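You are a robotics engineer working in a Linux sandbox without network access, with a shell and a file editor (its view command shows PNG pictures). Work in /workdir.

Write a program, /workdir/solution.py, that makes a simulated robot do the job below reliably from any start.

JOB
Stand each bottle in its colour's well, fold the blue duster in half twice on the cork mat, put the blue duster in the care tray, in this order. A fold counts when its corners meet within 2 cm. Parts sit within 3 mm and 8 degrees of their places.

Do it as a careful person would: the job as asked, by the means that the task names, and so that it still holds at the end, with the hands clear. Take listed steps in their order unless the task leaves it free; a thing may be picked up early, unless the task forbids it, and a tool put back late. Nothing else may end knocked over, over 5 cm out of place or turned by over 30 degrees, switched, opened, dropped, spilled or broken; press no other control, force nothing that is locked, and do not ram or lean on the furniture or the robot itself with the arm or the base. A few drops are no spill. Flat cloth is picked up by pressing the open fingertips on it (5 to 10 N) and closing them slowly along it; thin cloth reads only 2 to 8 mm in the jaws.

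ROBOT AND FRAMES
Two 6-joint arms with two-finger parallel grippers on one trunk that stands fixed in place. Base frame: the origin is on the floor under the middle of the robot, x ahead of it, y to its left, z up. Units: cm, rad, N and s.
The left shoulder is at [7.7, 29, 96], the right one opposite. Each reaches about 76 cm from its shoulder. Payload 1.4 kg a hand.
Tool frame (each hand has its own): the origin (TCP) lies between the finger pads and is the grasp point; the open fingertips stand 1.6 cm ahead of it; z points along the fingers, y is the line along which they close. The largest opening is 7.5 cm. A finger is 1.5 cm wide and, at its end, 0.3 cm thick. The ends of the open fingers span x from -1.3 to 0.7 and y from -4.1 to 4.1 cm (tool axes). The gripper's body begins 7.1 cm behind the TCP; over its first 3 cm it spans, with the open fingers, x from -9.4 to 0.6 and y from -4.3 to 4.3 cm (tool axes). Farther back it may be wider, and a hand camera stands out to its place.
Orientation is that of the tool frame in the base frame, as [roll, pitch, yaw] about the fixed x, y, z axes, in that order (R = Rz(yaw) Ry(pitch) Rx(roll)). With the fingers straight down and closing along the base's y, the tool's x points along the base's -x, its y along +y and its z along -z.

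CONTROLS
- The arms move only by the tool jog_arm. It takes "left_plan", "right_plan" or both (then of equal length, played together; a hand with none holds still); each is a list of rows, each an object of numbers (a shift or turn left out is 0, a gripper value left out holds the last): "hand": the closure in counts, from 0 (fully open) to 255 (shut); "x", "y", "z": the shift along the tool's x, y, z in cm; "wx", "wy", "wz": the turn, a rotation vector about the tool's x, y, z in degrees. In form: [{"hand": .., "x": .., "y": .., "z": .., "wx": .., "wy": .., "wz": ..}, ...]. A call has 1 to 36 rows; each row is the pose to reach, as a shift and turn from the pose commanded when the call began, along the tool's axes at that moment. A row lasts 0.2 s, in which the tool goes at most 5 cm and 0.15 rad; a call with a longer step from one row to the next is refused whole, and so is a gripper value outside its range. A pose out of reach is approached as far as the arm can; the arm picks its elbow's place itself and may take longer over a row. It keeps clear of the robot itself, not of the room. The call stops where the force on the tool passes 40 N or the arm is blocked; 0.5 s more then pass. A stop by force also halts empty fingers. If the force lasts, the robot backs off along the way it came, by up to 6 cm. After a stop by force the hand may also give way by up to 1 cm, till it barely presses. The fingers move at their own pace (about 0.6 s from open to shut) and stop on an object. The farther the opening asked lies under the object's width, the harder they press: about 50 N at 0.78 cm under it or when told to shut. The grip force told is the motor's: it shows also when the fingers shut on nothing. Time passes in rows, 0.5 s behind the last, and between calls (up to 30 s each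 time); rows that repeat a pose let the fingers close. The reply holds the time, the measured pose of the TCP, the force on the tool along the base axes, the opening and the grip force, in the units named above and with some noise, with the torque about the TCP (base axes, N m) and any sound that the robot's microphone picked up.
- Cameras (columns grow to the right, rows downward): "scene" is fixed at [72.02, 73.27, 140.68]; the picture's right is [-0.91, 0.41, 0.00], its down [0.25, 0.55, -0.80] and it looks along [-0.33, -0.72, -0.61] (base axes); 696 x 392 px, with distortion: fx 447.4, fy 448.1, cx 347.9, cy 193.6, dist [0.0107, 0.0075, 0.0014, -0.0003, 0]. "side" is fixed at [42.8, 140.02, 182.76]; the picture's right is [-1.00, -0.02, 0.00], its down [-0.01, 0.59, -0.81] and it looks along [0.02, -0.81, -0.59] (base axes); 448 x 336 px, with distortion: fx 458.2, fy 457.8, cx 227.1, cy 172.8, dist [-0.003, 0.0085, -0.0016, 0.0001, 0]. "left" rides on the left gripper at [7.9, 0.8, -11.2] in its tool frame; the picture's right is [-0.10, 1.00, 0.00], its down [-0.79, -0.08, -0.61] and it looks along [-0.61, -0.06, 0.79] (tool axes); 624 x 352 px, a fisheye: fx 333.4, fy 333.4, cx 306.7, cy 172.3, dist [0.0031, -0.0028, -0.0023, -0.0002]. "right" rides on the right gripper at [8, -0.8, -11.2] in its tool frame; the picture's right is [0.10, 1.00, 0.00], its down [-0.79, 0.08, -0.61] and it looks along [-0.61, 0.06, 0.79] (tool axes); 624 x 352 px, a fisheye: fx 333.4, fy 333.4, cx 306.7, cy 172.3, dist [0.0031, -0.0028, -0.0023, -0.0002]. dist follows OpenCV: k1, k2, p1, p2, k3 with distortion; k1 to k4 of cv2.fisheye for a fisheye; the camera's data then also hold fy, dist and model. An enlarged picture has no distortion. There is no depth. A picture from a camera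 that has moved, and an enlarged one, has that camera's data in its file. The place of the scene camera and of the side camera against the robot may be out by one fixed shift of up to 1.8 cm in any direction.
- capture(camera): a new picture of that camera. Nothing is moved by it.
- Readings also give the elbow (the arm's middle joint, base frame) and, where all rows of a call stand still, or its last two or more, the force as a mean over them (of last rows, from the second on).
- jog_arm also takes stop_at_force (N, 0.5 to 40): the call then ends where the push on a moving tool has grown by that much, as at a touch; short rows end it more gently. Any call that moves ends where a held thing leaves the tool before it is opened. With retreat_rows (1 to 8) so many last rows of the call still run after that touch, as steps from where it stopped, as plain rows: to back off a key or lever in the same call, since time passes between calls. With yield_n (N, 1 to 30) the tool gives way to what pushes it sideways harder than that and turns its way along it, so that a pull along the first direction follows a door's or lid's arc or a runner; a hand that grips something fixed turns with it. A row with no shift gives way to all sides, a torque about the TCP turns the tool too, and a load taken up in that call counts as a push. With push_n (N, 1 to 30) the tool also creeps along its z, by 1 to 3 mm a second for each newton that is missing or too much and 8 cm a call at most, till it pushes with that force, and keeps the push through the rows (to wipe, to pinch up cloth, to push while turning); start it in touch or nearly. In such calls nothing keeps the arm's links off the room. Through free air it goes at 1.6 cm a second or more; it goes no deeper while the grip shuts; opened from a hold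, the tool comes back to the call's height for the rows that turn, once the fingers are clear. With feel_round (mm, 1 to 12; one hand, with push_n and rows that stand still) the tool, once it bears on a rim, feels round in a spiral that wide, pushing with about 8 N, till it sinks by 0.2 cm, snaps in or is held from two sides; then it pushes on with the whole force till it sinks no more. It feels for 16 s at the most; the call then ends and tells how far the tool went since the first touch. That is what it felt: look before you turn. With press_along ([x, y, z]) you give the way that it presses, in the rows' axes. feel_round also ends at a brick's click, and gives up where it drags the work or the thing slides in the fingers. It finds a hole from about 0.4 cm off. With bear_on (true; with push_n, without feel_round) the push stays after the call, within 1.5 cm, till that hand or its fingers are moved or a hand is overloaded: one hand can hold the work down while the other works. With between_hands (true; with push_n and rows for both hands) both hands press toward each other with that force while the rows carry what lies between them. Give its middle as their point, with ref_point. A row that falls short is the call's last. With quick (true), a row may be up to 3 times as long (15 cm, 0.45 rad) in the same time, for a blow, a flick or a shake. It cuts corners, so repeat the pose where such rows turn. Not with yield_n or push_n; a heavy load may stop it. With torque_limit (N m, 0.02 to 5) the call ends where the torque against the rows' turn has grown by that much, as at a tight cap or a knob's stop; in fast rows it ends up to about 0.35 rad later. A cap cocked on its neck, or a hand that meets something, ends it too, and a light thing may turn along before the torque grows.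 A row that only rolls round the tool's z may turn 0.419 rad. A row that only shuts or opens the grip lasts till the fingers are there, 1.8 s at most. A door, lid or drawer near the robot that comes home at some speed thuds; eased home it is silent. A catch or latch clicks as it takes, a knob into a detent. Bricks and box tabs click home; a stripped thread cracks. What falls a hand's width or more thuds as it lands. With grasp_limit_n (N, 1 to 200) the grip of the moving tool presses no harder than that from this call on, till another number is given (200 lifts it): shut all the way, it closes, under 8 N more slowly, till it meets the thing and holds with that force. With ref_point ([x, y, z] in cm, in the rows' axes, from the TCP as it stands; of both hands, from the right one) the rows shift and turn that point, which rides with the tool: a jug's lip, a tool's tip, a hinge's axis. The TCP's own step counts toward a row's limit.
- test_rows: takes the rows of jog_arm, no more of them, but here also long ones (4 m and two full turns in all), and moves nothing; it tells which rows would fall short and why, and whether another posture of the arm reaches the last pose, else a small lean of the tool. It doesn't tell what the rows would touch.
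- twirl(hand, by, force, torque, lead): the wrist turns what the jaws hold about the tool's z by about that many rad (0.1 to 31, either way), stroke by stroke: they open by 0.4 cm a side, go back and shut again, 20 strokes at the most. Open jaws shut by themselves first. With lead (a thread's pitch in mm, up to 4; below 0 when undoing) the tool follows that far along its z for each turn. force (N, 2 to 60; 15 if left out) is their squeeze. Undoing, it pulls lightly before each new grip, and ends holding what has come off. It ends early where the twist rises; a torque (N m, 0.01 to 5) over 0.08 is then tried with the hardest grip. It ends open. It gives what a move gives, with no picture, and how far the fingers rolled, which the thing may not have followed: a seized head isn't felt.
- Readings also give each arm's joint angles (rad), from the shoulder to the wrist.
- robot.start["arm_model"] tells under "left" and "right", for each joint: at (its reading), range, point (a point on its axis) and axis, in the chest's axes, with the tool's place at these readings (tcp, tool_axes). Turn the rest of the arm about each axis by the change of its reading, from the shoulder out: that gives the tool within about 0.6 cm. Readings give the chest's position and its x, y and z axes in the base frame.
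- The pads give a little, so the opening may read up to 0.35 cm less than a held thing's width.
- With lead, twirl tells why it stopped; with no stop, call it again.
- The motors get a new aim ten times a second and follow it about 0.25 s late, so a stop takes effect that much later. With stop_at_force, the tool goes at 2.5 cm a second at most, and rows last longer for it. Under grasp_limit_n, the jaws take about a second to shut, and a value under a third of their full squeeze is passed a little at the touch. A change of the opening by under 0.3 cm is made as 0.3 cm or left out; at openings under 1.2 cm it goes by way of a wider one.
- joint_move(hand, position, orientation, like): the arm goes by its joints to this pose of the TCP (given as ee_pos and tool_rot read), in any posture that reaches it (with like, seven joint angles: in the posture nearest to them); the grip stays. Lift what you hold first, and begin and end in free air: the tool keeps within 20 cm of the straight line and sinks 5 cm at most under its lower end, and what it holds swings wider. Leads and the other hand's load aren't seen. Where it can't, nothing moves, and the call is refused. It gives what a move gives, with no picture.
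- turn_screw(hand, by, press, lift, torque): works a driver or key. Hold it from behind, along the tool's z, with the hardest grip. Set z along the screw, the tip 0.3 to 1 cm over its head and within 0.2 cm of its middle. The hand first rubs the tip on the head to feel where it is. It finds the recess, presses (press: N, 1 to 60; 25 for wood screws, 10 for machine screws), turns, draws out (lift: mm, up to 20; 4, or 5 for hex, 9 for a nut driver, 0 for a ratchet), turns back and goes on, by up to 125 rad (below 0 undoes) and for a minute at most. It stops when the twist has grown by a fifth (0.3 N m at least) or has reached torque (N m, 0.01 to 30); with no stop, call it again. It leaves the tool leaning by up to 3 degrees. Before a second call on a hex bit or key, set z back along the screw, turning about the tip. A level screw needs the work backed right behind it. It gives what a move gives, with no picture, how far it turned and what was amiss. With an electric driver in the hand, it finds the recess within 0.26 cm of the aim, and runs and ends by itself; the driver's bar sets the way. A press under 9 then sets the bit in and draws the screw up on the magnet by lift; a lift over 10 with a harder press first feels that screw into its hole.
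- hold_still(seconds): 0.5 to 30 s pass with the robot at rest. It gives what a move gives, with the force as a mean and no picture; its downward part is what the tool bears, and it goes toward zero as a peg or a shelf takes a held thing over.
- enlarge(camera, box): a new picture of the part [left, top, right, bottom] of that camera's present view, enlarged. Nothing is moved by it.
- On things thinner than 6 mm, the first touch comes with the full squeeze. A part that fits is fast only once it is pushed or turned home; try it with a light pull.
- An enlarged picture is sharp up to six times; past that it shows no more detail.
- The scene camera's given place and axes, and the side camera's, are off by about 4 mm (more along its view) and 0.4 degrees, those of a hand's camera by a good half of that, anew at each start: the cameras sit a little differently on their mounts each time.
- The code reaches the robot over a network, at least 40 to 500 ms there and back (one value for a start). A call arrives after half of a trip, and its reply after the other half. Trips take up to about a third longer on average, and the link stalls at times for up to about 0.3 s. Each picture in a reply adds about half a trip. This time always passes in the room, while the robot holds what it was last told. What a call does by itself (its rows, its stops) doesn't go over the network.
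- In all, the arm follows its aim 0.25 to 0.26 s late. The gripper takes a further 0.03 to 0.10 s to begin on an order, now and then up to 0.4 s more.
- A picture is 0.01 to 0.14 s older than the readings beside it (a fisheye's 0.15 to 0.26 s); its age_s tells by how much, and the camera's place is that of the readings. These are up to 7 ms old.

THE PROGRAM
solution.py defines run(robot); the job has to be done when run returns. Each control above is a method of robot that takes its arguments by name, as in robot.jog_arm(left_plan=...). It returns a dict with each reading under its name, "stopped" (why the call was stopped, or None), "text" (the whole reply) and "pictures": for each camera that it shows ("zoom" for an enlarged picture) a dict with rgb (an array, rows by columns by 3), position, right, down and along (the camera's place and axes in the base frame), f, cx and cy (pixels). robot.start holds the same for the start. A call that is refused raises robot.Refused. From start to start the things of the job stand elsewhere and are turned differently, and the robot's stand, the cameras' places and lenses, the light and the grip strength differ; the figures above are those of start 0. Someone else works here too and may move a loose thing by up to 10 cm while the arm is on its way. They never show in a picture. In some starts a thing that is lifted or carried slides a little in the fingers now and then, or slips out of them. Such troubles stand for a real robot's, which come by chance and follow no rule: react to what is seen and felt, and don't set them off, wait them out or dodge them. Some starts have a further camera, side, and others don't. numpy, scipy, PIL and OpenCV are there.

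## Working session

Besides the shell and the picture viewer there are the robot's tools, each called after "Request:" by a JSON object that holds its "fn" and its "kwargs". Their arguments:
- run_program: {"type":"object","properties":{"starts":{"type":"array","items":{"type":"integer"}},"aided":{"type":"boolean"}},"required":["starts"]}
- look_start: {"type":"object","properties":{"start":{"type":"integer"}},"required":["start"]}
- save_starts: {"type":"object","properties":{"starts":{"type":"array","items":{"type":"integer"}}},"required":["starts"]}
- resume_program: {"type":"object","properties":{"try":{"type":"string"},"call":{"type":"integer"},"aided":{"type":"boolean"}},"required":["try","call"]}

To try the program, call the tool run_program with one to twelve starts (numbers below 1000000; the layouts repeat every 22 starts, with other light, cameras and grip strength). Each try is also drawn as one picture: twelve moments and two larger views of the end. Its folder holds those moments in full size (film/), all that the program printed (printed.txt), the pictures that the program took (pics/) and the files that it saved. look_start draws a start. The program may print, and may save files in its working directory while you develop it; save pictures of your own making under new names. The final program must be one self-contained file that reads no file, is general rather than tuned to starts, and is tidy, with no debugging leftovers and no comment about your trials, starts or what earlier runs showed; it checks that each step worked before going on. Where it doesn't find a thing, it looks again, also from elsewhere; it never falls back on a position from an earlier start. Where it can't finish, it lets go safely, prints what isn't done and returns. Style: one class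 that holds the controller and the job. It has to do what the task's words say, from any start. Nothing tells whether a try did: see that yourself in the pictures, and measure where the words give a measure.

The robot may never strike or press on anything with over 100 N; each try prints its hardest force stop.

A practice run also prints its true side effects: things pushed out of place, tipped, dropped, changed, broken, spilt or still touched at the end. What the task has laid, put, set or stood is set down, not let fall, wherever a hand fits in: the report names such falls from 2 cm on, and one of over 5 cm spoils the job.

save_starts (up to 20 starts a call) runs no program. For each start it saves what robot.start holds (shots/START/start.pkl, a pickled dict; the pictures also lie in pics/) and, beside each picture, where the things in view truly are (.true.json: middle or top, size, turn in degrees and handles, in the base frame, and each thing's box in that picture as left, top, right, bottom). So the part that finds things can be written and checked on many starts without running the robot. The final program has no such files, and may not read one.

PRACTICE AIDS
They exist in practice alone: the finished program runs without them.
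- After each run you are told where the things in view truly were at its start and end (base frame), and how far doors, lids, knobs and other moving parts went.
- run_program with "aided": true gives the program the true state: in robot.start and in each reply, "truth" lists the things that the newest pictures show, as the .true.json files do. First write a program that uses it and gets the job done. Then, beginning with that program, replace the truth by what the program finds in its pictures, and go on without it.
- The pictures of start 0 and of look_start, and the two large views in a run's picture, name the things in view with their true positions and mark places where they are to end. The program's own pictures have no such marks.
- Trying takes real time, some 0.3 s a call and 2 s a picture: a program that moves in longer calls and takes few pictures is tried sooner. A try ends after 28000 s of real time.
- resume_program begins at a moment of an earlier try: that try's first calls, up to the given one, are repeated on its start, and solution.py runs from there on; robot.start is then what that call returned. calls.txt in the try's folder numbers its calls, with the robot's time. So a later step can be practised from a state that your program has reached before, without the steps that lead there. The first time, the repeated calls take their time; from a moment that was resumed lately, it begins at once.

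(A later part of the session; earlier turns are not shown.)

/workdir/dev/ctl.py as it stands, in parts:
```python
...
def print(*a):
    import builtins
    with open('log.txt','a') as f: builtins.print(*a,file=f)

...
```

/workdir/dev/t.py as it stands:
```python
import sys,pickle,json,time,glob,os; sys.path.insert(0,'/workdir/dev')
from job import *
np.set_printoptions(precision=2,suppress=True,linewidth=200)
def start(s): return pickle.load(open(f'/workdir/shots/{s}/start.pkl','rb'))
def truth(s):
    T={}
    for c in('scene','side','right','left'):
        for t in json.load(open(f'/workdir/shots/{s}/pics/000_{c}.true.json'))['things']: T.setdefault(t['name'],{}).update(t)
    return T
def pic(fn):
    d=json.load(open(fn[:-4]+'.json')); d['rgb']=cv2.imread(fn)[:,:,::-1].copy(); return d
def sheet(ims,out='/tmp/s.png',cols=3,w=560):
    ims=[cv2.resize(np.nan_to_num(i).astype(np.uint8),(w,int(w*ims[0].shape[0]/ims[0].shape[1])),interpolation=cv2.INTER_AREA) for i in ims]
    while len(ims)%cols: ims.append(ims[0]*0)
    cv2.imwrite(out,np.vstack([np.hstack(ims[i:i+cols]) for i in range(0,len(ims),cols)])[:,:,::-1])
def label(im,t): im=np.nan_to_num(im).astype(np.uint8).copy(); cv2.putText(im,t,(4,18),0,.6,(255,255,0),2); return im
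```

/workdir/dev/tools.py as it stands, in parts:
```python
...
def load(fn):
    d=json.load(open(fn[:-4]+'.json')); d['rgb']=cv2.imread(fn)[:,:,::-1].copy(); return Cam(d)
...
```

Request:
{"fn": "run_program", "kwargs": {"starts": [1,3,4,9,12,13,14,15,20,21], "aided": true}}

```text
start 1: the program ran to its end; ended at 121 s after 105 calls; force stops 0; side effects: none; picture: runs/018_start1/film.png
truly, at the start (base frame, cm): polish bottle middle [36.6, -9.1, 79.4], turned -17.0 degrees; fret oil bottle middle [50.4, -6.0, 79.4], turned 73.0 degrees; cleaner bottle middle [56.0, -9.0, 79.4], turned -85.0 degrees; blue duster middle [54.5, 13.8, 76.4], its own corners [[59.6, 14.2, 74.4], [54.1, 20.9, 74.5], [54.9, 22.1, 79.4], [47.4, 2.8, 74.4]], 25% lying open; cork mat top [53.0, 17.5, 74.3], turned -90.0 degrees; care tray top [44.0, -25.0, 74.6], turned -90.0 degrees; care tray middle [47.0, -25.0, 75.5], turned -90.0 degrees
truly, at the end (base frame, cm): polish bottle middle [58.6, -17.6, 80.0], turned -38.0 degrees; fret oil bottle middle [50.4, -24.6, 80.0], turned 64.0 degrees; cleaner bottle middle [51.2, -32.7, 77.3], turned -97.0 degrees; blue duster middle [54.5, 13.8, 76.4], its own corners [[59.6, 14.2, 74.4], [54.1, 20.9, 74.5], [54.9, 22.1, 79.4], [47.4, 2.8, 74.4]], 25% lying open; cork mat top [53.0, 17.5, 74.3], turned -90.0 degrees; care tray top [44.0, -25.0, 74.6], turned -90.0 degrees; care tray middle [47.0, -25.0, 75.5], turned -90.0 degrees; yellow plug middle [37.2, 50.2, 74.6], turned 90.0 degrees; red plug middle [42.0, 49.2, 74.6], turned 90.0 degrees; green plug middle [46.8, 52.6, 74.6], turned 90.0 degrees; white plug middle [51.6, 50.0, 74.6], turned 90.0 degrees
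in its well")
job.Unfinished: a bottle could not be stood in its well

start 3: the program ran to its end; ended at 457 s after 268 calls; force stops 0; side effects: none; picture: runs/018_start3/film.png
truly, at the start (base frame, cm): polish bottle middle [26.8, -6.0, 79.4], turned -110.0 degrees; fret oil bottle middle [59.5, -8.3, 79.4], turned 10.0 degrees; cleaner bottle middle [36.2, -9.1, 79.4], turned -19.0 degrees; blue duster middle [51.9, 11.7, 76.5], its own corners [[57.0, 14.3, 74.4], [50.8, 20.2, 74.4], [39.7, 10.8, 74.4], [49.4, -0.3, 74.5]], 25% lying open; cork mat top [48.0, 17.5, 74.3], turned -90.0 degrees; care tray top [39.0, -25.0, 74.6], turned -90.0 degrees; care tray middle [42.0, -25.0, 75.5], turned -90.0 degrees; red plug middle [37.0, 49.2, 74.6], turned 90.0 degrees
truly, at the end (base frame, cm): polish bottle middle [53.5, -17.6, 80.0], turned -143.0 degrees; fret oil bottle middle [53.6, -25.0, 80.0], turned 30.0 degrees; cleaner bottle middle [53.6, -32.4, 80.0], turned -55.0 degrees; blue duster middle [41.6, 10.7, 75.2], its own corners [[33.4, 22.7, 74.6], [38.2, 23.8, 74.8], [39.4, 1.5, 75.8], [40.0, -0.6, 74.5]], 37% lying open; cork mat top [48.0, 17.5, 74.3], turned -90.0 degrees; care tray top [39.0, -25.0, 74.6], turned -90.0 degrees; care tray middle [42.0, -25.0, 75.5], turned -90.0 degrees; red plug middle [37.0, 49.2, 74.6], turned 90.0 degrees; yellow plug middle [32.2, 50.2, 74.6], turned 90.0 degrees

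start 4: the program ran to its end; ended at 454 s after 243 calls; force stops 0; side effects: none; picture: runs/018_start4/film.png
truly, at the start (base frame, cm): polish bottle middle [37.4, -1.9, 79.4], turned 148.0 degrees; fret oil bottle middle [57.1, -3.9, 79.4], turned -33.0 degrees; cleaner bottle middle [44.4, -4.2, 79.4], turned -89.0 degrees; blue duster middle [61.3, 23.6, 76.3], its own corners [[66.2, 26.1, 74.7], [57.7, 30.4, 74.4], [67.0, 19.7, 77.0], [62.8, 12.9, 74.4]], 22% lying open; cork mat top [58.0, 22.5, 74.3], turned -90.0 degrees; care tray top [49.0, -20.0, 74.6], turned -90.0 degrees; care tray middle [52.0, -20.0, 75.5], turned -90.0 degrees; red plug middle [47.0, 54.2, 74.6], turned 90.0 degrees; yellow plug middle [42.2, 55.2, 74.6], turned 90.0 degrees
truly, at the end (base frame, cm): polish bottle middle [63.6, -12.6, 80.0], turned 122.0 degrees; fret oil bottle middle [63.6, -20.0, 80.0], turned -14.0 degrees; cleaner bottle middle [63.6, -27.4, 80.0], turned -120.0 degrees; blue duster middle [47.0, 16.5, 74.9], its own corners [[42.6, 3.2, 74.4], [44.1, 3.0, 74.8], [39.1, 26.6, 77.1], [41.0, 27.7, 74.4]], 44% lying open; cork mat top [58.0, 22.5, 74.3], turned -90.0 degrees; care tray top [49.0, -20.0, 74.6], turned -90.0 degrees; care tray middle [52.0, -20.0, 75.5], turned -90.0 degrees

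start 9: the program ran to its end; ended at 547 s after 268 calls; force stops 0; side effects: none; picture: runs/018_start9/film.png
truly, at the start (base frame, cm): polish bottle middle [47.5, -8.2, 79.4], turned -12.0 degrees; fret oil bottle middle [54.3, -7.8, 79.4], turned -166.0 degrees; cleaner bottle middle [30.9, -8.2, 79.4], turned -16.0 degrees; blue duster middle [55.9, 14.8, 76.5], its own corners [[58.8, 17.9, 74.4], [50.9, 21.9, 74.8], [61.1, 16.2, 75.6], [56.1, 0.3, 74.5]], 20% lying open; cork mat top [53.0, 17.5, 74.3], turned -90.0 degrees; care tray top [44.0, -25.0, 74.6], turned -90.0 degrees; care tray middle [47.0, -25.0, 75.5], turned -90.0 degrees
truly, at the end (base frame, cm): polish bottle middle [58.6, -17.5, 80.0], turned -27.0 degrees; fret oil bottle middle [58.6, -25.0, 80.0], turned -128.0 degrees; cleaner bottle middle [58.6, -32.3, 80.0], turned -62.0 degrees; blue duster middle [44.0, 14.1, 75.3], its own corners [[40.0, 1.6, 74.4], [42.2, 25.0, 74.4], [38.9, 28.1, 74.6], [37.1, 3.6, 75.8]], 39% lying open; cork mat top [53.0, 17.5, 74.3], turned -90.0 degrees; care tray top [44.0, -25.0, 74.6], turned -90.0 degrees; care tray middle [47.0, -25.0, 75.5], turned -90.0 degrees; yellow plug middle [37.2, 50.2, 74.6], turned 90.0 degrees; red plug middle [42.0, 49.2, 74.6], turned 90.0 degrees

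start 12: the program ran to its end; ended at 427 s after 271 calls; force stops 0; side effects: none; picture: runs/018_start12/film.png
truly, at the start (base frame, cm): polish bottle middle [54.6, -2.7, 79.4], turned -129.0 degrees; fret oil bottle middle [47.8, -4.0, 79.4], turned 174.0 degrees; cleaner bottle middle [40.3, -4.4, 79.4], turned 106.0 degrees; blue duster middle [47.3, 23.6, 76.5], its own corners [[51.4, 25.5, 74.4], [42.5, 30.7, 74.4], [46.4, 31.7, 81.7], [44.3, 12.4, 74.4]], 21% lying open; cork mat top [48.0, 22.5, 74.3], turned -90.0 degrees; care tray top [39.0, -20.0, 74.6], turned -90.0 degrees; care tray middle [42.0, -20.0, 75.5], turned -90.0 degrees
truly, at the end (base frame, cm): polish bottle middle [53.6, -12.6, 80.0], turned -139.0 degrees; fret oil bottle middle [53.7, -19.9, 80.0], turned -173.0 degrees; cleaner bottle middle [53.6, -27.3, 80.0], turned 72.0 degrees; blue duster middle [42.1, 15.1, 75.1], its own corners [[40.4, 1.3, 75.6], [35.6, 24.6, 74.4], [34.7, 29.1, 74.4], [37.7, 6.4, 74.4]], 40% lying open; cork mat top [48.0, 22.5, 74.3], turned -90.0 degrees; care tray top [39.1, -19.8, 74.6], turned -90.0 degrees; care tray middle [42.1, -19.8, 75.5], turned -90.0 degrees

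start 13: the program ran to its end; ended at 336 s after 231 calls; force stops 0; side effects: ck cloth is still touched; picture: runs/018_start13/film.png
truly, at the start (base frame, cm): polish bottle middle [37.4, -14.7, 79.4], turned 4.0 degrees; fret oil bottle middle [52.3, -12.8, 79.4], turned -172.0 degrees; cleaner bottle middle [30.8, -11.7, 79.4], turned 24.0 degrees; blue duster middle [51.5, 7.7, 76.3], its own corners [[54.6, 10.9, 74.4], [46.7, 15.8, 74.7], [55.6, 12.8, 74.6], [47.2, -3.6, 74.5]], 21% lying open; cork mat top [53.0, 12.5, 74.3], turned -90.0 degrees; care tray top [44.0, -30.0, 74.6], turned -90.0 degrees; care tray middle [47.0, -30.0, 75.5], turned -90.0 degrees
truly, at the end (base frame, cm): polish bottle middle [58.6, -22.6, 80.0], turned -13.0 degrees; fret oil bottle middle [58.6, -30.1, 80.0], turned 131.0 degrees; cleaner bottle middle [58.6, -37.4, 80.0], turned -3.0 degrees; blue duster middle [55.4, 7.6, 75.4], its own corners [[59.2, -5.0, 74.4], [72.1, 16.5, 75.3], [55.1, 13.5, 74.4], [41.3, 5.8, 74.3]], 41% lying open; cork mat top [53.0, 12.5, 74.3], turned -90.0 degrees; care tray top [44.0, -30.0, 74.6], turned -90.0 degrees; care tray middle [47.0, -30.0, 75.5], turned -90.0 degrees; red plug middle [42.0, 44.2, 74.6], turned 90.0 degrees; white plug middle [51.6, 45.0, 74.6], turned 90.0 degrees; yellow plug middle [37.2, 45.2, 74.6], turned 90.0 degrees; green plug middle [46.8, 47.6, 74.6], turned 90.0 degrees
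 not be laid open")
job.Unfinished: the duster could not be laid open

start 14: the program ran to its end; ended at 408 s after 214 calls; force stops 0; side effects: none; picture: runs/018_start14/film.png
truly, at the start (base frame, cm): polish bottle middle [32.2, -8.8, 79.4], turned 15.0 degrees; fret oil bottle middle [52.9, -9.5, 79.4], turned -7.0 degrees; cleaner bottle middle [44.7, -7.7, 79.4], turned 56.0 degrees; blue duster middle [46.1, 13.6, 76.4], its own corners [[50.7, 15.3, 74.4], [42.5, 20.6, 74.4], [40.8, 18.9, 78.8], [47.3, -0.2, 74.4]], 25% lying open; cork mat top [53.0, 17.5, 74.3], turned -90.0 degrees; care tray top [44.0, -25.0, 74.6], turned -90.0 degrees; care tray middle [47.0, -25.0, 75.5], turned -90.0 degrees
truly, at the end (base frame, cm): polish bottle middle [58.6, -17.6, 80.0], turned -11.0 degrees; fret oil bottle middle [58.6, -25.0, 80.0], turned 15.0 degrees; cleaner bottle middle [58.6, -32.5, 80.0], turned 20.0 degrees; blue duster middle [47.2, -6.6, 75.2], its own corners [[65.3, -9.5, 74.1], [40.9, -7.5, 76.1], [34.7, -4.5, 76.8], [44.8, -8.4, 74.1]], 32% lying open; cork mat top [53.0, 17.5, 74.3], turned -90.0 degrees; care tray top [44.0, -25.0, 74.6], turned -90.0 degrees; white plug middle [51.6, 50.0, 74.6], turned 90.0 degrees; care tray middle [47.0, -25.0, 75.5], turned -90.0 degrees; green plug middle [46.8, 52.6, 74.6], turned 90.0 degrees; red plug middle [42.0, 49.2, 74.6], turned 90.0 degrees; yellow plug middle [37.2, 50.2, 74.6], turned 90.0 degrees; wiring chart middle [87.5, 72.0, 91.1], turned -90.0 degrees
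 not be laid open")
job.Unfinished: the duster could not be laid open

start 15: the program ran to its end; ended at 92 s after 78 calls; force stops 0; side effects: ck bottle0 is still touched; picture: runs/018_start15/film.png
truly, at the start (base frame, cm): polish bottle middle [47.1, -18.9, 79.4], turned 166.0 degrees; fret oil bottle middle [59.4, -19.2, 79.4], turned 62.0 degrees; cleaner bottle middle [24.8, -18.8, 79.4], turned -129.0 degrees; blue duster middle [46.0, 4.2, 76.0], its own corners [[48.8, 6.9, 74.4], [40.2, 7.9, 74.4], [49.1, 10.4, 79.1], [49.4, -7.8, 74.5]], 22% lying open; cork mat top [48.0, 7.5, 74.3], turned -90.0 degrees; care tray top [39.0, -35.0, 74.6], turned -90.0 degrees; care tray middle [42.0, -35.0, 75.5], turned -90.0 degrees; red plug middle [37.0, 39.2, 74.6], turned 90.0 degrees; yellow plug middle [32.2, 40.2, 74.6], turned 90.0 degrees
truly, at the end (base frame, cm): polish bottle middle [52.2, -40.3, 83.6], turned 97.0 degrees; fret oil bottle middle [59.4, -19.2, 79.4], turned 62.0 degrees; cleaner bottle middle [54.9, -55.4, 80.0], turned -175.0 degrees; blue duster middle [46.0, 4.2, 76.0], its own corners [[48.8, 6.9, 74.4], [40.2, 7.9, 74.4], [49.1, 10.4, 79.1], [49.4, -7.8, 74.5]], 22% lying open; cork mat top [48.0, 7.5, 74.3], turned -90.0 degrees; care tray top [40.4, -48.0, 74.6], turned -90.0 degrees; care tray middle [43.4, -48.0, 75.5], turned -90.0 degrees; yellow plug middle [32.2, 40.2, 74.6], turned 90.0 degrees; red plug middle [37.0, 39.2, 74.6], turned 90.0 degrees; green plug middle [41.8, 42.6, 74.6], turned 90.0 degrees; white plug middle [46.6, 40.0, 74.6], turned 90.0 degrees
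its well")
job.Unfinished: the green bottle does not go into its well

start 20: the program ran to its end; ended at 409 s after 215 calls; force stops 0; side effects: none; picture: runs/018_start20/film.png
truly, at the start (base frame, cm): polish bottle middle [40.3, -14.2, 79.4], turned 17.0 degrees; fret oil bottle middle [48.3, -11.7, 79.4], turned -45.0 degrees; cleaner bottle middle [28.4, -13.1, 79.4], turned -23.0 degrees; blue duster middle [50.0, 11.2, 76.3], its own corners [[53.4, 14.2, 74.4], [45.3, 21.1, 74.4], [52.9, 16.3, 79.3], [49.7, -0.6, 74.4]], 21% lying open; cork mat top [43.0, 12.5, 74.3], turned -90.0 degrees; care tray top [34.0, -30.0, 74.6], turned -90.0 degrees; care tray middle [37.0, -30.0, 75.5], turned -90.0 degrees
truly, at the end (base frame, cm): polish bottle middle [48.6, -22.5, 80.0], turned 1.0 degrees; fret oil bottle middle [48.6, -30.0, 80.0], turned -107.0 degrees; cleaner bottle middle [48.6, -37.4, 80.0], turned -71.0 degrees; blue duster middle [60.5, 0.7, 75.0], its own corners [[59.8, -16.4, 74.5], [56.6, -1.7, 74.4], [64.8, 21.4, 74.4], [47.6, -1.3, 74.4]], 45% lying open; cork mat top [43.0, 12.5, 74.3], turned -90.0 degrees; care tray top [34.0, -30.0, 74.6], turned -90.0 degrees; white plug middle [41.6, 45.0, 74.6], turned 90.0 degrees; care tray middle [37.0, -30.0, 75.5], turned -90.0 degrees; green plug middle [36.8, 47.6, 74.6], turned 90.0 degrees; red plug middle [32.0, 44.2, 74.6], turned 90.0 degrees; yellow plug middle [27.2, 45.2, 74.6], turned 90.0 degrees; wiring chart middle [77.5, 67.0, 91.1], turned -90.0 degrees
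 not be laid open")
job.Unfinished: the duster could not be laid open

start 21: the program ran to its end; ended at 300 s after 191 calls; force stops 0; side effects: none; picture: runs/018_start21/film.png
truly, at the start (base frame, cm): polish bottle middle [36.7, -16.1, 79.4], turned 9.0 degrees; fret oil bottle middle [56.8, -18.7, 79.4], turned 40.0 degrees; cleaner bottle middle [46.0, -18.0, 79.4], turned 161.0 degrees; blue duster middle [64.0, 3.7, 75.8], its own corners [[68.5, 5.3, 74.4], [62.2, 11.3, 74.4], [55.9, 7.1, 74.4], [61.5, -8.9, 74.4]], 28% lying open; cork mat top [58.0, 7.5, 74.3], turned -90.0 degrees; care tray top [49.0, -35.0, 74.6], turned -90.0 degrees; care tray middle [52.0, -35.0, 75.5], turned -90.0 degrees
truly, at the end (base frame, cm): polish bottle middle [63.6, -27.7, 80.0], turned -14.0 degrees; fret oil bottle middle [63.6, -35.0, 80.0], turned -16.0 degrees; cleaner bottle middle [63.6, -42.5, 80.0], turned 128.0 degrees; blue duster middle [62.2, 3.5, 75.1], its own corners [[65.3, -11.0, 75.3], [68.2, 14.6, 74.5], [59.8, 0.2, 74.4], [50.8, -3.6, 74.4]], 45% lying open; cork mat top [58.0, 7.5, 74.3], turned -90.0 degrees; care tray top [49.0, -35.0, 74.6], turned -90.0 degrees; care tray middle [52.0, -35.0, 75.5], turned -90.0 degrees; red plug middle [47.0, 39.2, 74.6], turned 90.0 degrees; white plug middle [56.6, 40.0, 74.6], turned 90.0 degrees; yellow plug middle [42.2, 40.2, 74.6], turned 90.0 degrees
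 not be laid open")
job.Unfinished: the duster could not be laid open
```

```bash
cd /workdir/dev; cat > sum.py <<'E'
import sys,glob,re
for d in sorted(sum([glob.glob(f'/workdir/runs/{p}') for p in sys.argv[1].split(',')],[])):
    print('==',d.split('/')[-1]); line=''
    for l in open(d+'/log.txt'):
        l=l.strip()
        if l.startswith('MAP'): print(line); line='M'+l.split()[1]+' a'+l.split()[3].split('.')[0]
        elif l.startswith('lifted'): line+=' w'+','.join(l.split()[1:])
        elif l.startswith('HUNG'): line+=' '+re.sub(r'(left|right|orner|HUNG |w0\.\d+ )','',l)
        elif l.startswith('PINCH False'): line+=' FAIL'
        elif 'STOP' in l and line: line+=' stop('+l.split()[0]+' '+l.split('): ')[-1][:14]+')'
    print(line)
E
python sum.py '018_start3,018_start4,018_start9,018_start12,018_start13,018_start14,018_start20,018_start21'; python maps.py 018_start13,018_start14,018_start20,018_start21 7; cp /tmp/s.png /tmp/a.png
```

```text
== 018_start12

M78 a153 w0.21,0.21 stop(#89 the force on t) span 22.9  c2 d1.8  c3 d1.9
M99 a569 w0.23,0.00 FAIL
M115 a553 w0.25,0.18 span 14.0  c0 d2.2  c3 d2.0
M138 a481 w0.30,0.21 stop(#149 the force on t) span 33.6  c2 d4.7  c0 d2.7
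M159 a305 w0.21,0.21 stop(#170 the force on t) span 22.7  c1 d1.9  c0 d2.0
M181 a699 w0.16,0.25 stop(#192 the force on t) span 24.0  c2 d1.5  c3 d1.8
M200 a259
M211 a388 w0.30,0.21
M231 a344 w0.44,0.18
M251 a327 w0.00,0.30
M271 a326
== 018_start13

M83 a147 w0.35,0.72 stop(#94 the force on t) span 27.5  c1 d5.9  c3 d4.5
M104 a374 w0.20,0.20 stop(#115 the force on t) span 17.8  c1 d2.0  c0 d2.0
M125 a323 w0.28,0.17 span 18.1  c3 d3.0  c0 d0.7
M147 a327 w0.42,0.20 span 17.5  c3 d3.0  c0 d1.5
M169 a322 w0.33,0.25 span 15.6  c3 d2.2  c0 d1.8
M191 a305 w0.20,0.35 span 14.4  c3 d1.5  c0 d4.0
M213 a315 w0.25,0.20 span 14.3  c3 d2.1  c0 d4.9
== 018_start14

M70 a181 w0.34,0.23 stop(#81 the force on t) span 23.8  c1 d6.5  c3 d0.6
M91 a354 w0.19,0.25 stop(#102 the force on t) span 18.4  c1 d4.6  c2 d2.9
M112 a450 w0.21,0.27 stop(#123 the force on t) span 23.7  c0 d2.6  c3 d1.3
M133 a581 w0.13,0.27 stop(#144 the force on t) span 24.7  c1 d1.8  c2 d2.9
M154 a715 w0.23,0.21 stop(#165 the force on t) span 20.0  c1 d2.1  c0 d1.2
M175 a669 w0.34,0.21 stop(#186 the force on t) span 19.6  c2 d2.2  c3 d3.4
M197 a572 w0.11,0.27 span 41.7  c0 d41.9  c0 d2.0
== 018_start20

M73 a149 w0.23,0.23 stop(#84 the force on t) span 19.0  c2 d6.1  c3 d5.7
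M94 a516 w0.18,0.21 span 18.3  c2 d1.5  c1 d1.9
M116 a568 w0.18,0.26 stop(#128 the force on t) span 16.5  c2 d1.5  c1 d2.3
M139 a342 w0.00,0.18 FAIL
M155 a326 w0.21,0.21 stop(#166 the force on t) span 24.2  c2 d1.1  c1 d5.0
M176 a287 w0.23,0.23 stop(#187 the force on t) span 22.5  c2 d1.0  c1 d5.2
M197 a291 w0.18,0.34 stop(#208 the force on t) span 28.0  c2 d0.6  c0 d7.1
== 018_start21

M73 a215 w0.54,0.24 stop(#84 the force on t) span 23.8  c1 d8.6  c3 d4.2
M94 a351 w0.24,0.24 stop(#105 the force on t) span 21.9  c1 d2.2  c0 d2.8
M115 a400 w0.00,0.14 FAIL
M131 a395 w0.00,0.27 FAIL
M147 a381 w0.00,0.22 FAIL
M163 a376 w0.00,0.24 FAIL
M179 a360 w0.00,0.30 FAIL
== 018_start3

M71 a190 stop(#77 the held thing) w0.35,0.29 stop(#83 the force on t) span 26.1  c1 d4.7  c3 d1.0
M93 a410 w0.29,0.20 stop(#104 the force on t) span 19.2  c1 d1.9  c2 d1.4
M114 a678 w0.22,0.14 stop(#125 the force on t) span 23.0  c0 d2.1  c3 d2.5
M135 a651 w0.20,0.21 stop(#146 the force on t) span 18.2  c1 d4.2  c2 d1.9
M156 a607 w0.18,0.25 stop(#167 the force on t) span 23.6  c0 d2.0  c3 d2.1
M177 a678 w0.20,0.21 stop(#188 the force on t) span 24.2  c1 d1.4  c2 d2.2
M196 a306
M207 a361 stop(#213 the held thing) stop(#214 the held thing) w0.36,0.22
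M228 a358 w0.22,0.30
M248 a357 w0.68,0.38
M268 a301
== 018_start4

M77 a146 w0.65
M93 a190 w0.24
M109 a252 w0.24,0.24 stop(#120 the force on t) span 32.8  c3 d4.8  c1 d1.9
M131 a482 w0.19,0.17 stop(#142 the force on t) span 22.2  c3 d4.2  c0 d2.1
M153 a731 w0.19,0.22 stop(#164 the force on t) span 24.1  c2 d1.3  c1 d1.7
M172 a362
M183 a403 w0.24,0.34
M203 a357 w0.29,0.29
M223 a365 w0.29,0.82
M243 a363
== 018_start9

M72 a127 w0.22,0.44 stop(#83 the force on t) span 23.1  c1 d2.3  c3 d4.6
M94 a367 w0.22,0.18 stop(#105 the force on t) span 20.3  c2 d1.8  c3 d1.7
M115 a613 w0.30,0.22 stop(#126 the force on t) span 19.9  c2 d3.0  c1 d0.7
M136 a548 w0.33,0.18 stop(#147 the force on t) span 23.4  c2 d1.5  c3 d7.2
M157 a489 w0.15,0.11 stop(#168 the force on t) span 21.5  c1 d3.2  c0 d2.9
M178 a686 w0.22,0.18 stop(#189 the force on t) span 22.7  c2 d1.9  c3 d1.6
M197 a350
M208 a422 w0.52,0.22
M228 a374 w0.37,0.26
M248 a322 w0.67,0.33
M268 a314
```

View /tmp/a.png

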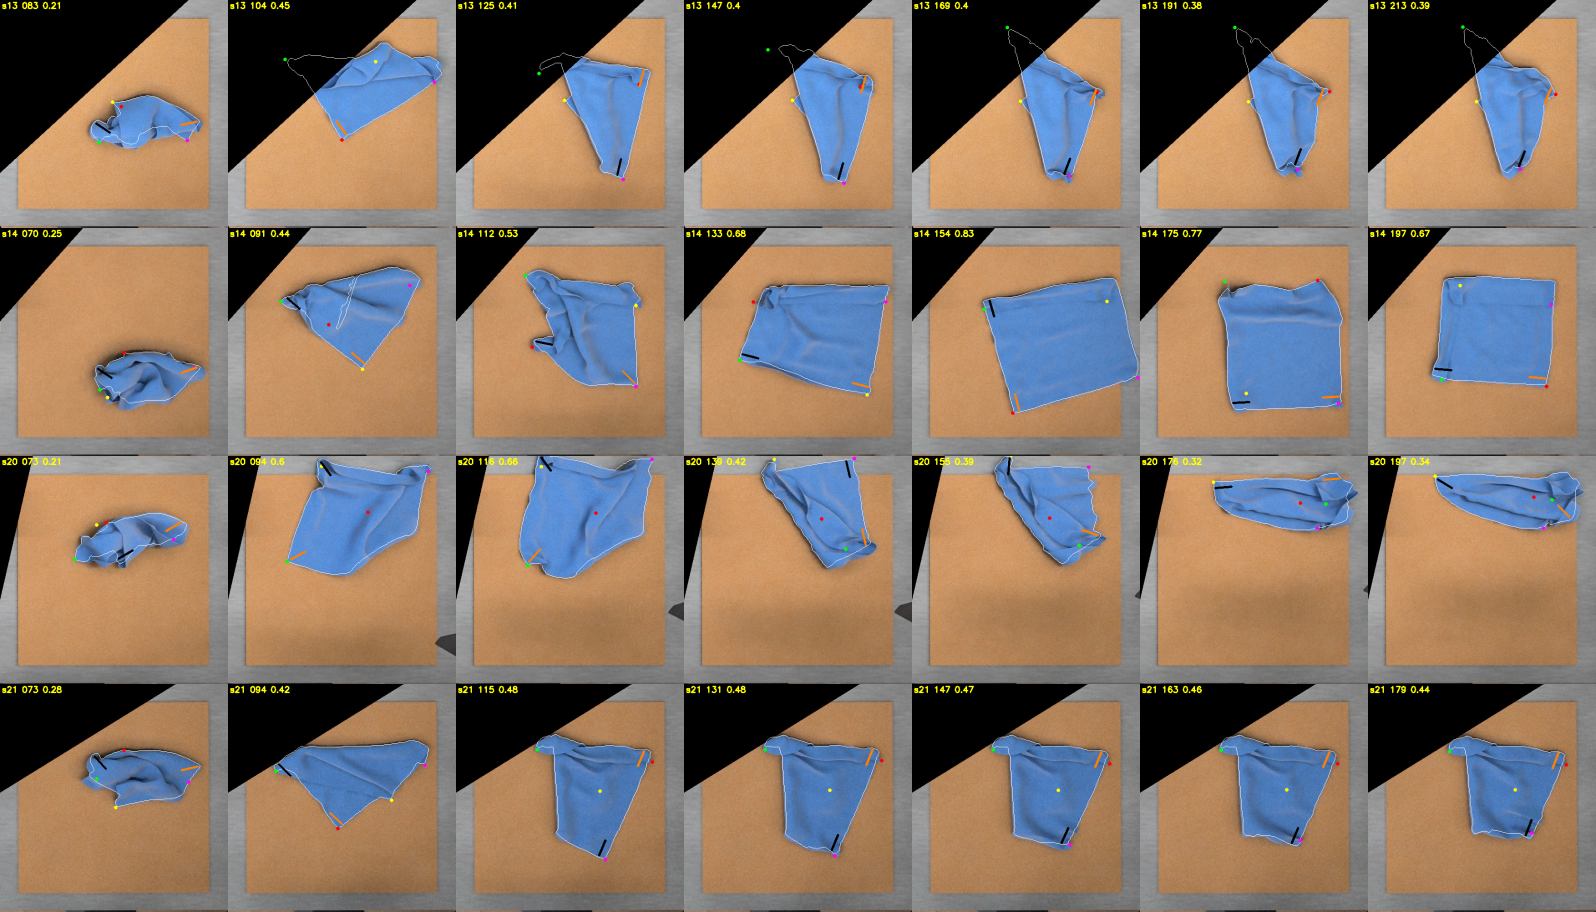

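```bash
cd /workdir/dev; cat > why.py <<'E'
import pickle,sys,glob
c=pickle.load(open(glob.glob(f'/workdir/runs/{sys.argv[1]}/calls.pkl')[0],'rb'))
a,b=(int(sys.argv[2]),int(sys.argv[3])) if len(sys.argv)>2 else (0,9999)
for i,(n,k,r) in enumerate(c):
    if a<=i<=b:
        for l in r.get('text','').split('\n'):
            if 'out of reach' in l or 'thud' in l: print(i,l[:5],l[l.find('(row'):][:150])
E
python why.py 018_start13 0 150; echo; python why.py 018_start20 0 140; sed -n '/^MAP 125/,/^MAP 147/p' ../runs/018_start13/log.txt | cut -c1-220;  sed -n '/^MAP 115/,/^MAP 131/p' ../runs/018_start21/log.txt | cut -c1-220 | head -22;  python maps.py 018_start3,018_start4,018_start9,018_start12 8
```

```text
11 right (row 3: the arm would meet the robot's body; short by 2.4 cm and 0.0 rad)
12 right (row 1: the arm would meet the robot's body; short by 2.3 cm and 0.0 rad)
13 right (row 1: the arm would meet the robot's body; short by 2.2 cm and 0.0 rad)
14 right (row 1: the arm would meet the robot's body; short by 2.2 cm and 0.0 rad)
15 right (row 1: the arm would meet the robot's body; short by 2.1 cm and 0.0 rad)
92 left  (row 1: the arm would meet the other arm; short by 0.5 cm and 0.0 rad)
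113 right (row 1: the arm is stretched; short by 0.8 cm and 0.0 rad)
135 right (row 2: the arm would meet the other arm; short by 0.3 cm and 0.087 rad)
136 right (row 1: the arm would meet the other arm; short by 0.5 cm and 0.105 rad)
138 right (row 2: the arm would meet the other arm; short by 0.3 cm and 0.14 rad)

80 left  (row 1: the arm would meet the robot's body; short by 0.4 cm and 0.0 rad)
82 right (row 3: the arm would meet the other arm; short by 1.5 cm and 0.0 rad)
83 right (row 4: the arm would meet the other arm; short by 1.4 cm and 0.105 rad)
104 left  (row 7: the arm would meet the other arm; short by 0.2 cm and 0.07 rad)
105 left  (row 1: the arm would meet the other arm; short by 0.7 cm and 0.122 rad)
107 left  (row 1: the arm would meet the other arm; short by 0.4 cm and 0.122 rad)
107 right (row 1: the arm would meet the other arm; short by 0.8 cm and 0.052 rad)
108 right (row 1: the arm would meet the other arm; short by 0.4 cm and 0.07 rad)
109 left  (row 2: the arm would meet the robot's body; short by 0.4 cm and 0.0 rad)
126 left  (row 7: the arm would meet the other arm; short by 0.6 cm and 0.175 rad)
130 left  (row 9: the arm would meet the other arm; short by 0.7 cm and 0.052 rad)
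MAP 125 area 323.04 hidden 0.00
TRUE corners ((6.50, -15.20, 0.30), (8.90, 6.80, 0.60), (3.00, 1.20, 0.40), (-14.40, -11.70, 0.10)) open 0.41 top 77.40 sides [22.1  8.1 21.7 21.2] n 125
odds [0.76 0.04 0.4  0.16 0.8  0.88] ((9.00, -17.00), (13.00, 1.00), (10.00, 7.00), (3.00, 1.00), (-12.00, -7.00), (-14.00, -11.00))
hands ((left, right), (right, left)) (-1.11, 0.46)
  #126 t184.7 jog_arm n=12  l [41.06, 1.18, 83.31] F[-0.1, -0.1, -0.2] w3.6 | r [60.92, -3.81, 83.85] F[-1.3, 0.5, 0.2] w3.6
  #127 capture right
seen right [0.4 0.4] 0.96 0.86
  #128 capture left
seen left [0. 0.] 0.98 0.98
  #129 t188.2 jog_arm n=3  l [40.98, 1.05, 77.82] F[-0.8, 0.4, 0.3] w3.6 | r [61.95, -2.75, 79.62] F[-2.6, -0.6, -0.1] w3.6
  #130 t189.0 jog_arm n=1  l [40.85, 0.95, 76.84] F[-0.3, 0.5, 0.5] w3.6 | r [61.16, -2.67, 77.65] F[3.2, 1.1, -1.0] w3.6
tip off right [-0.25  0.18  0.69]
  #131 t191.8 jog_arm n=11 {'push_n': 7, 'grasp_limit_n': 200} r [61.96, -1.74, 77.29] F[0.0, -2.5, 7.8] w0.28
tip off left [-0.09 -0.09  0.86]
  #132 t194.6 jog_arm n=11 {'push_n': 7, 'grasp_limit_n': 200} l [42.08, 0.64, 76.3] F[-2.3, 1.2, 8.1] w0.42
  #133 t195.4 jog_arm n=1  l [42.08, 0.64, 76.3] F[-1.8, 1.0, 7.5] w0.42 | r [61.95, -1.73, 77.3] F[-0.6, -0.7, 3.9] w0.28
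  #134 t196.6 jog_arm n=3  l [42.14, 0.97, 78.42] F[-0.5, -0.2, -0.6] w0.17 | r [60.02, -1.93, 78.02] F[1.2, 0.8, -0.1] w0.28
lifted 0.28 0.17
PINCH True right w0.28 left w0.17
  #135 t197.8 jog_arm n=30  l [42.2, 1.37, 79.53] F[-0.2, 0.8, -0.3] w0.17 | r [59.92, -1.79, 79.36] F[2.6, 0.4, -0.2] w0.25
  #136 t198.8 jog_arm n=30 {'stop_at_force': 6} l [41.95, 1.76, 80.1] F[0.5, -1.4, -0.9] w0.17 | r [59.71, -1.8, 79.27] F[-0.1, -0.1, -0.1] w0.25
  #137 enlarge scene
HUNG span 18.1 left w0.17 corner3 d3.0 right w0.25 corner0 d0.7
  #138 t200.0 jog_arm n=30  l [42.51, 2.74, 79.81] F[1.1, -1.2, 0.0] w0.17 | r [59.93, -1.75, 79.07] F[0.0, -0.8, -0.4] w0.25
  #139 t201.0 jog_arm n=2  l [42.74, 2.65, 77.26] F[0.0, 0.2, 0.2] w0.17 | r [60.45, -1.16, 78.93] F[-3.2, -1.2, 0.8] w0.25
  #140 t204.2 jog_arm n=13 {'push_n': 3, 'grasp_limit_n': 200} l [43.24, 2.22, 76.71] F[1.7, -0.9, 5.0] w4.45
  #141 t207.4 jog_arm n=13 {'push_n': 3, 'grasp_limit_n': 200} r [64.42, -0.37, 80.51] F[-0.7, 0.1, 4.9] w4.53
  #142 t208.2 jog_arm n=1  l [43.22, 2.23, 76.7] F[1.8, -1.4, 4.0] w4.45 | r [62.8, -1.11, 77.68] F[-6.8, -3.0, 4.6] w4.53
  #143 t209.6 jog_arm n=4  l [41.6, 3.28, 81.65] F[-1.0, -0.5, -0.8] w4.47 | r [61.91, -2.21, 81.99] F[2.7, 0.7, -0.4] w4.53
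  #144 t212.7 jog_arm n=12  l [38.26, 12.83, 103.32] F[0.5, 0.2, 0.3] w7.47 | r [27.47, -27.15, 97.28] F[1.1, 1.4, 0.2] w7.5
  #145 enlarge scene
  #146 enlarge side
  #147 capture left
MAP 147 area 327.64 hidden 0.00
MAP 115 area 400.52 hidden 0.00
TRUE corners ((7.90, -18.10, 0.60), (10.60, 7.20, 0.30), (1.50, -6.60, 0.10), (-13.50, -7.80, 0.10)) open 0.48 top 77.10 sides [25.4 16.5 15.  23.8] n 115
odds [0.81 0.04 0.4  0.43 0.8 ] ((10.00, -18.00), (14.00, 3.00), (12.00, 7.00), (-8.00, 3.00), (-13.00, -7.00))
hands ((left, right), (right, left)) (-2.12, 0.91)
  #116 t183.3 jog_arm n=12  l [46.85, 0.23, 83.34] F[-0.2, 0.0, -0.6] w3.59 | r [66.3, -9.38, 82.51] F[-2.5, -1.8, -0.4] w3.56
  #117 capture right
seen right [ 0.4 -1.2] 0.97 0.88
  #118 capture left
seen left [ 0.  -0.2] 0.99 0.97
  #119 t187.1 jog_arm n=3  l [46.8, 0.07, 77.86] F[-1.5, 1.3, 0.7] w3.59 | r [66.76, -9.44, 78.04] F[-0.4, -0.5, 0.9] w3.56
  #120 t188.0 jog_arm n=1  l [46.74, -0.04, 76.82] F[-1.3, -0.1, 0.9] w3.59 | r [66.86, -9.49, 77.98] F[1.6, 1.1, 6.7] w3.56
tip off right [0.47 0.38 2.75]
  #121 t190.9 jog_arm n=11 {'push_n': 7, 'grasp_limit_n': 200} r [67.16, -9.44, 78.22] F[0.7, 0.7, 10.2] w0.0
tip off left [-0.06 -0.08  0.99]
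  #122 t193.8 jog_arm n=11 {'push_n': 7, 'grasp_limit_n': 200} l [47.48, -0.24, 76.15] F[-2.2, 1.8, 5.9] w0.14
  #123 t194.6 jog_arm n=1  l [47.49, -0.26, 76.16] F[-2.4, 1.3, 6.9] w0.14 | r [67.15, -9.45, 78.18] F[-2.1, 0.2, 10.4] w0.0
  #124 t195.9 jog_arm n=3  l [47.65, -0.37, 77.93] F[-2.4, 1.9, 0.0] w0.14 | r [65.21, -9.66, 77.6] F[-2.1, 0.0, 0.0] w0.0
lifted 0.00 0.14
  #125 t196.8 jog_arm n=1  l [47.67, -0.47, 76.74] F[2.4, -2.7, 0.3] w0.14 | r [65.32, -9.47, 77.1] F[-0.9, 0.2, 0.9] w0.0
  #126 t198.0 jog_arm n=1  l [47.72, -0.53, 76.82] F[0.7, -0.8, 0.0] w4.51 | r [65.36, -9.5, 77.07] F[-0.9, 0.1, 1.9] w4.54
  #127 t199.3 jog_arm n=3  l [48.01, -0.23, 83.87] F[0.9, -0.1, -0.2] w4.51 | r [65.28, -9.32, 83.22] F[2.8, 0.2, 0.2] w4.54
PINCH False right w4.54 left w4.51
```

View /tmp/s.png

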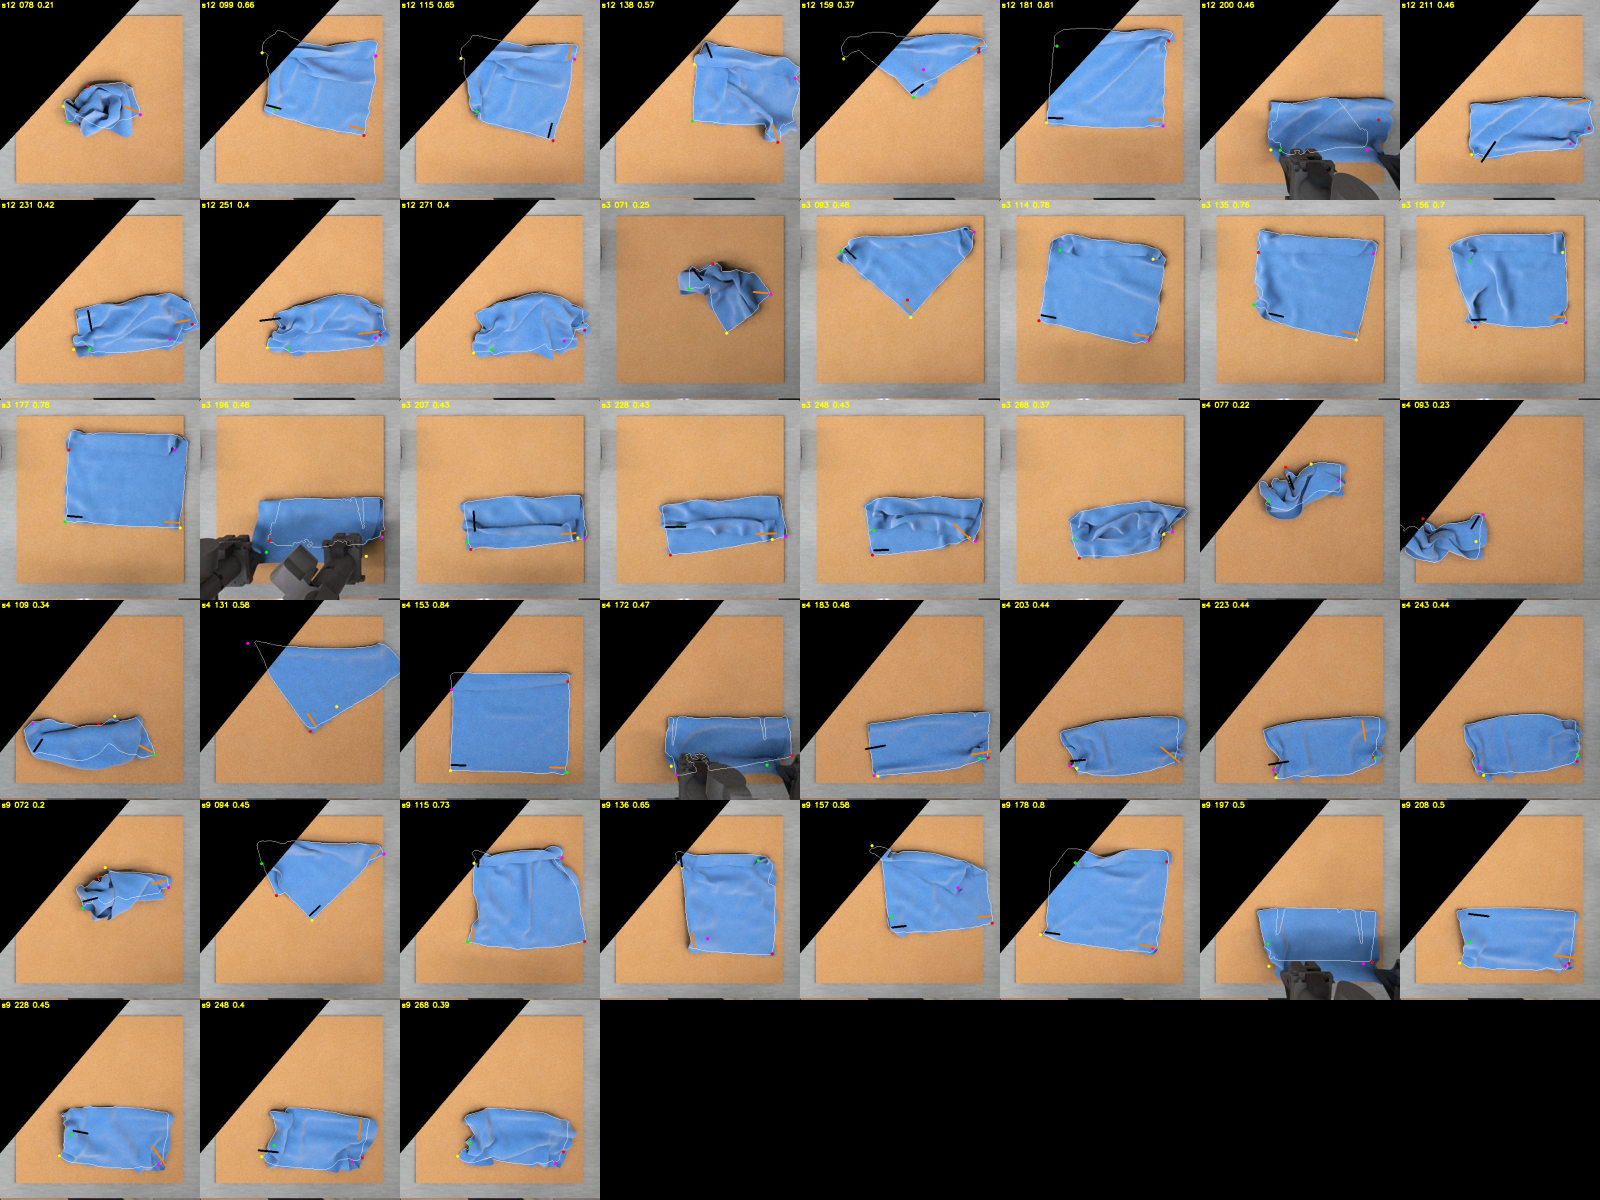

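```bash
cd /workdir/dev; cat > callpics.py <<'E'
from t import *
import re
def call_pics(run):
    d=glob.glob(f'/workdir/runs/{run}')[0]
    calls=pickle.load(open(d+'/calls.pkl','rb'))
    fs=[f for f in sorted(glob.glob(d+'/pics/*.png'),key=lambda f:int(os.path.basename(f).split('_')[0])) if not os.path.basename(f).startswith('000')]
    ns=[i for i,c in enumerate(calls) if c[0] in('capture','enlarge')]
    log=open(d+'/log.txt').read(); first=int(re.search(r'#(\d+)',log).group(1))-1
    return {n+first:f for n,f in zip(ns,fs[len(fs)-len(ns):])},log
def before(run,tag):
    m,log=call_pics(run); out=[]; last=None
    for l in log.split('\n'):
        k=re.match(r'\s+#(\d+) (capture|enlarge)',l)
        if k: last=int(k.group(1))
        elif l.startswith(tag) and last in m: out.append((last,m[last],l))
    return out
def fit(im,w,h):
    s=min(w/im.shape[1],h/im.shape[0]); im=cv2.resize(im,None,fx=s,fy=s,interpolation=cv2.INTER_AREA); o=np.zeros((h,w,3),np.uint8); o[:im.shape[0],:im.shape[1]]=im; return o
if __name__=='__main__':
    cols=int(sys.argv[3]); w=1600//cols; h=int(w*float(sys.argv[4]) if len(sys.argv)>4 else w)
    sheet([label(fit(np.clip(pic(f)['rgb']*1.3,0,255).astype(np.uint8),w,h),f"s{r.split('start')[1]} {n}") for r in sys.argv[1].split(',') for n,f,l in before(r,sys.argv[2])],cols=cols,w=w)
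E
python callpics.py 018_start3,018_start9,018_start14 HUNG 6 1.1
```

```text
(no output)
```

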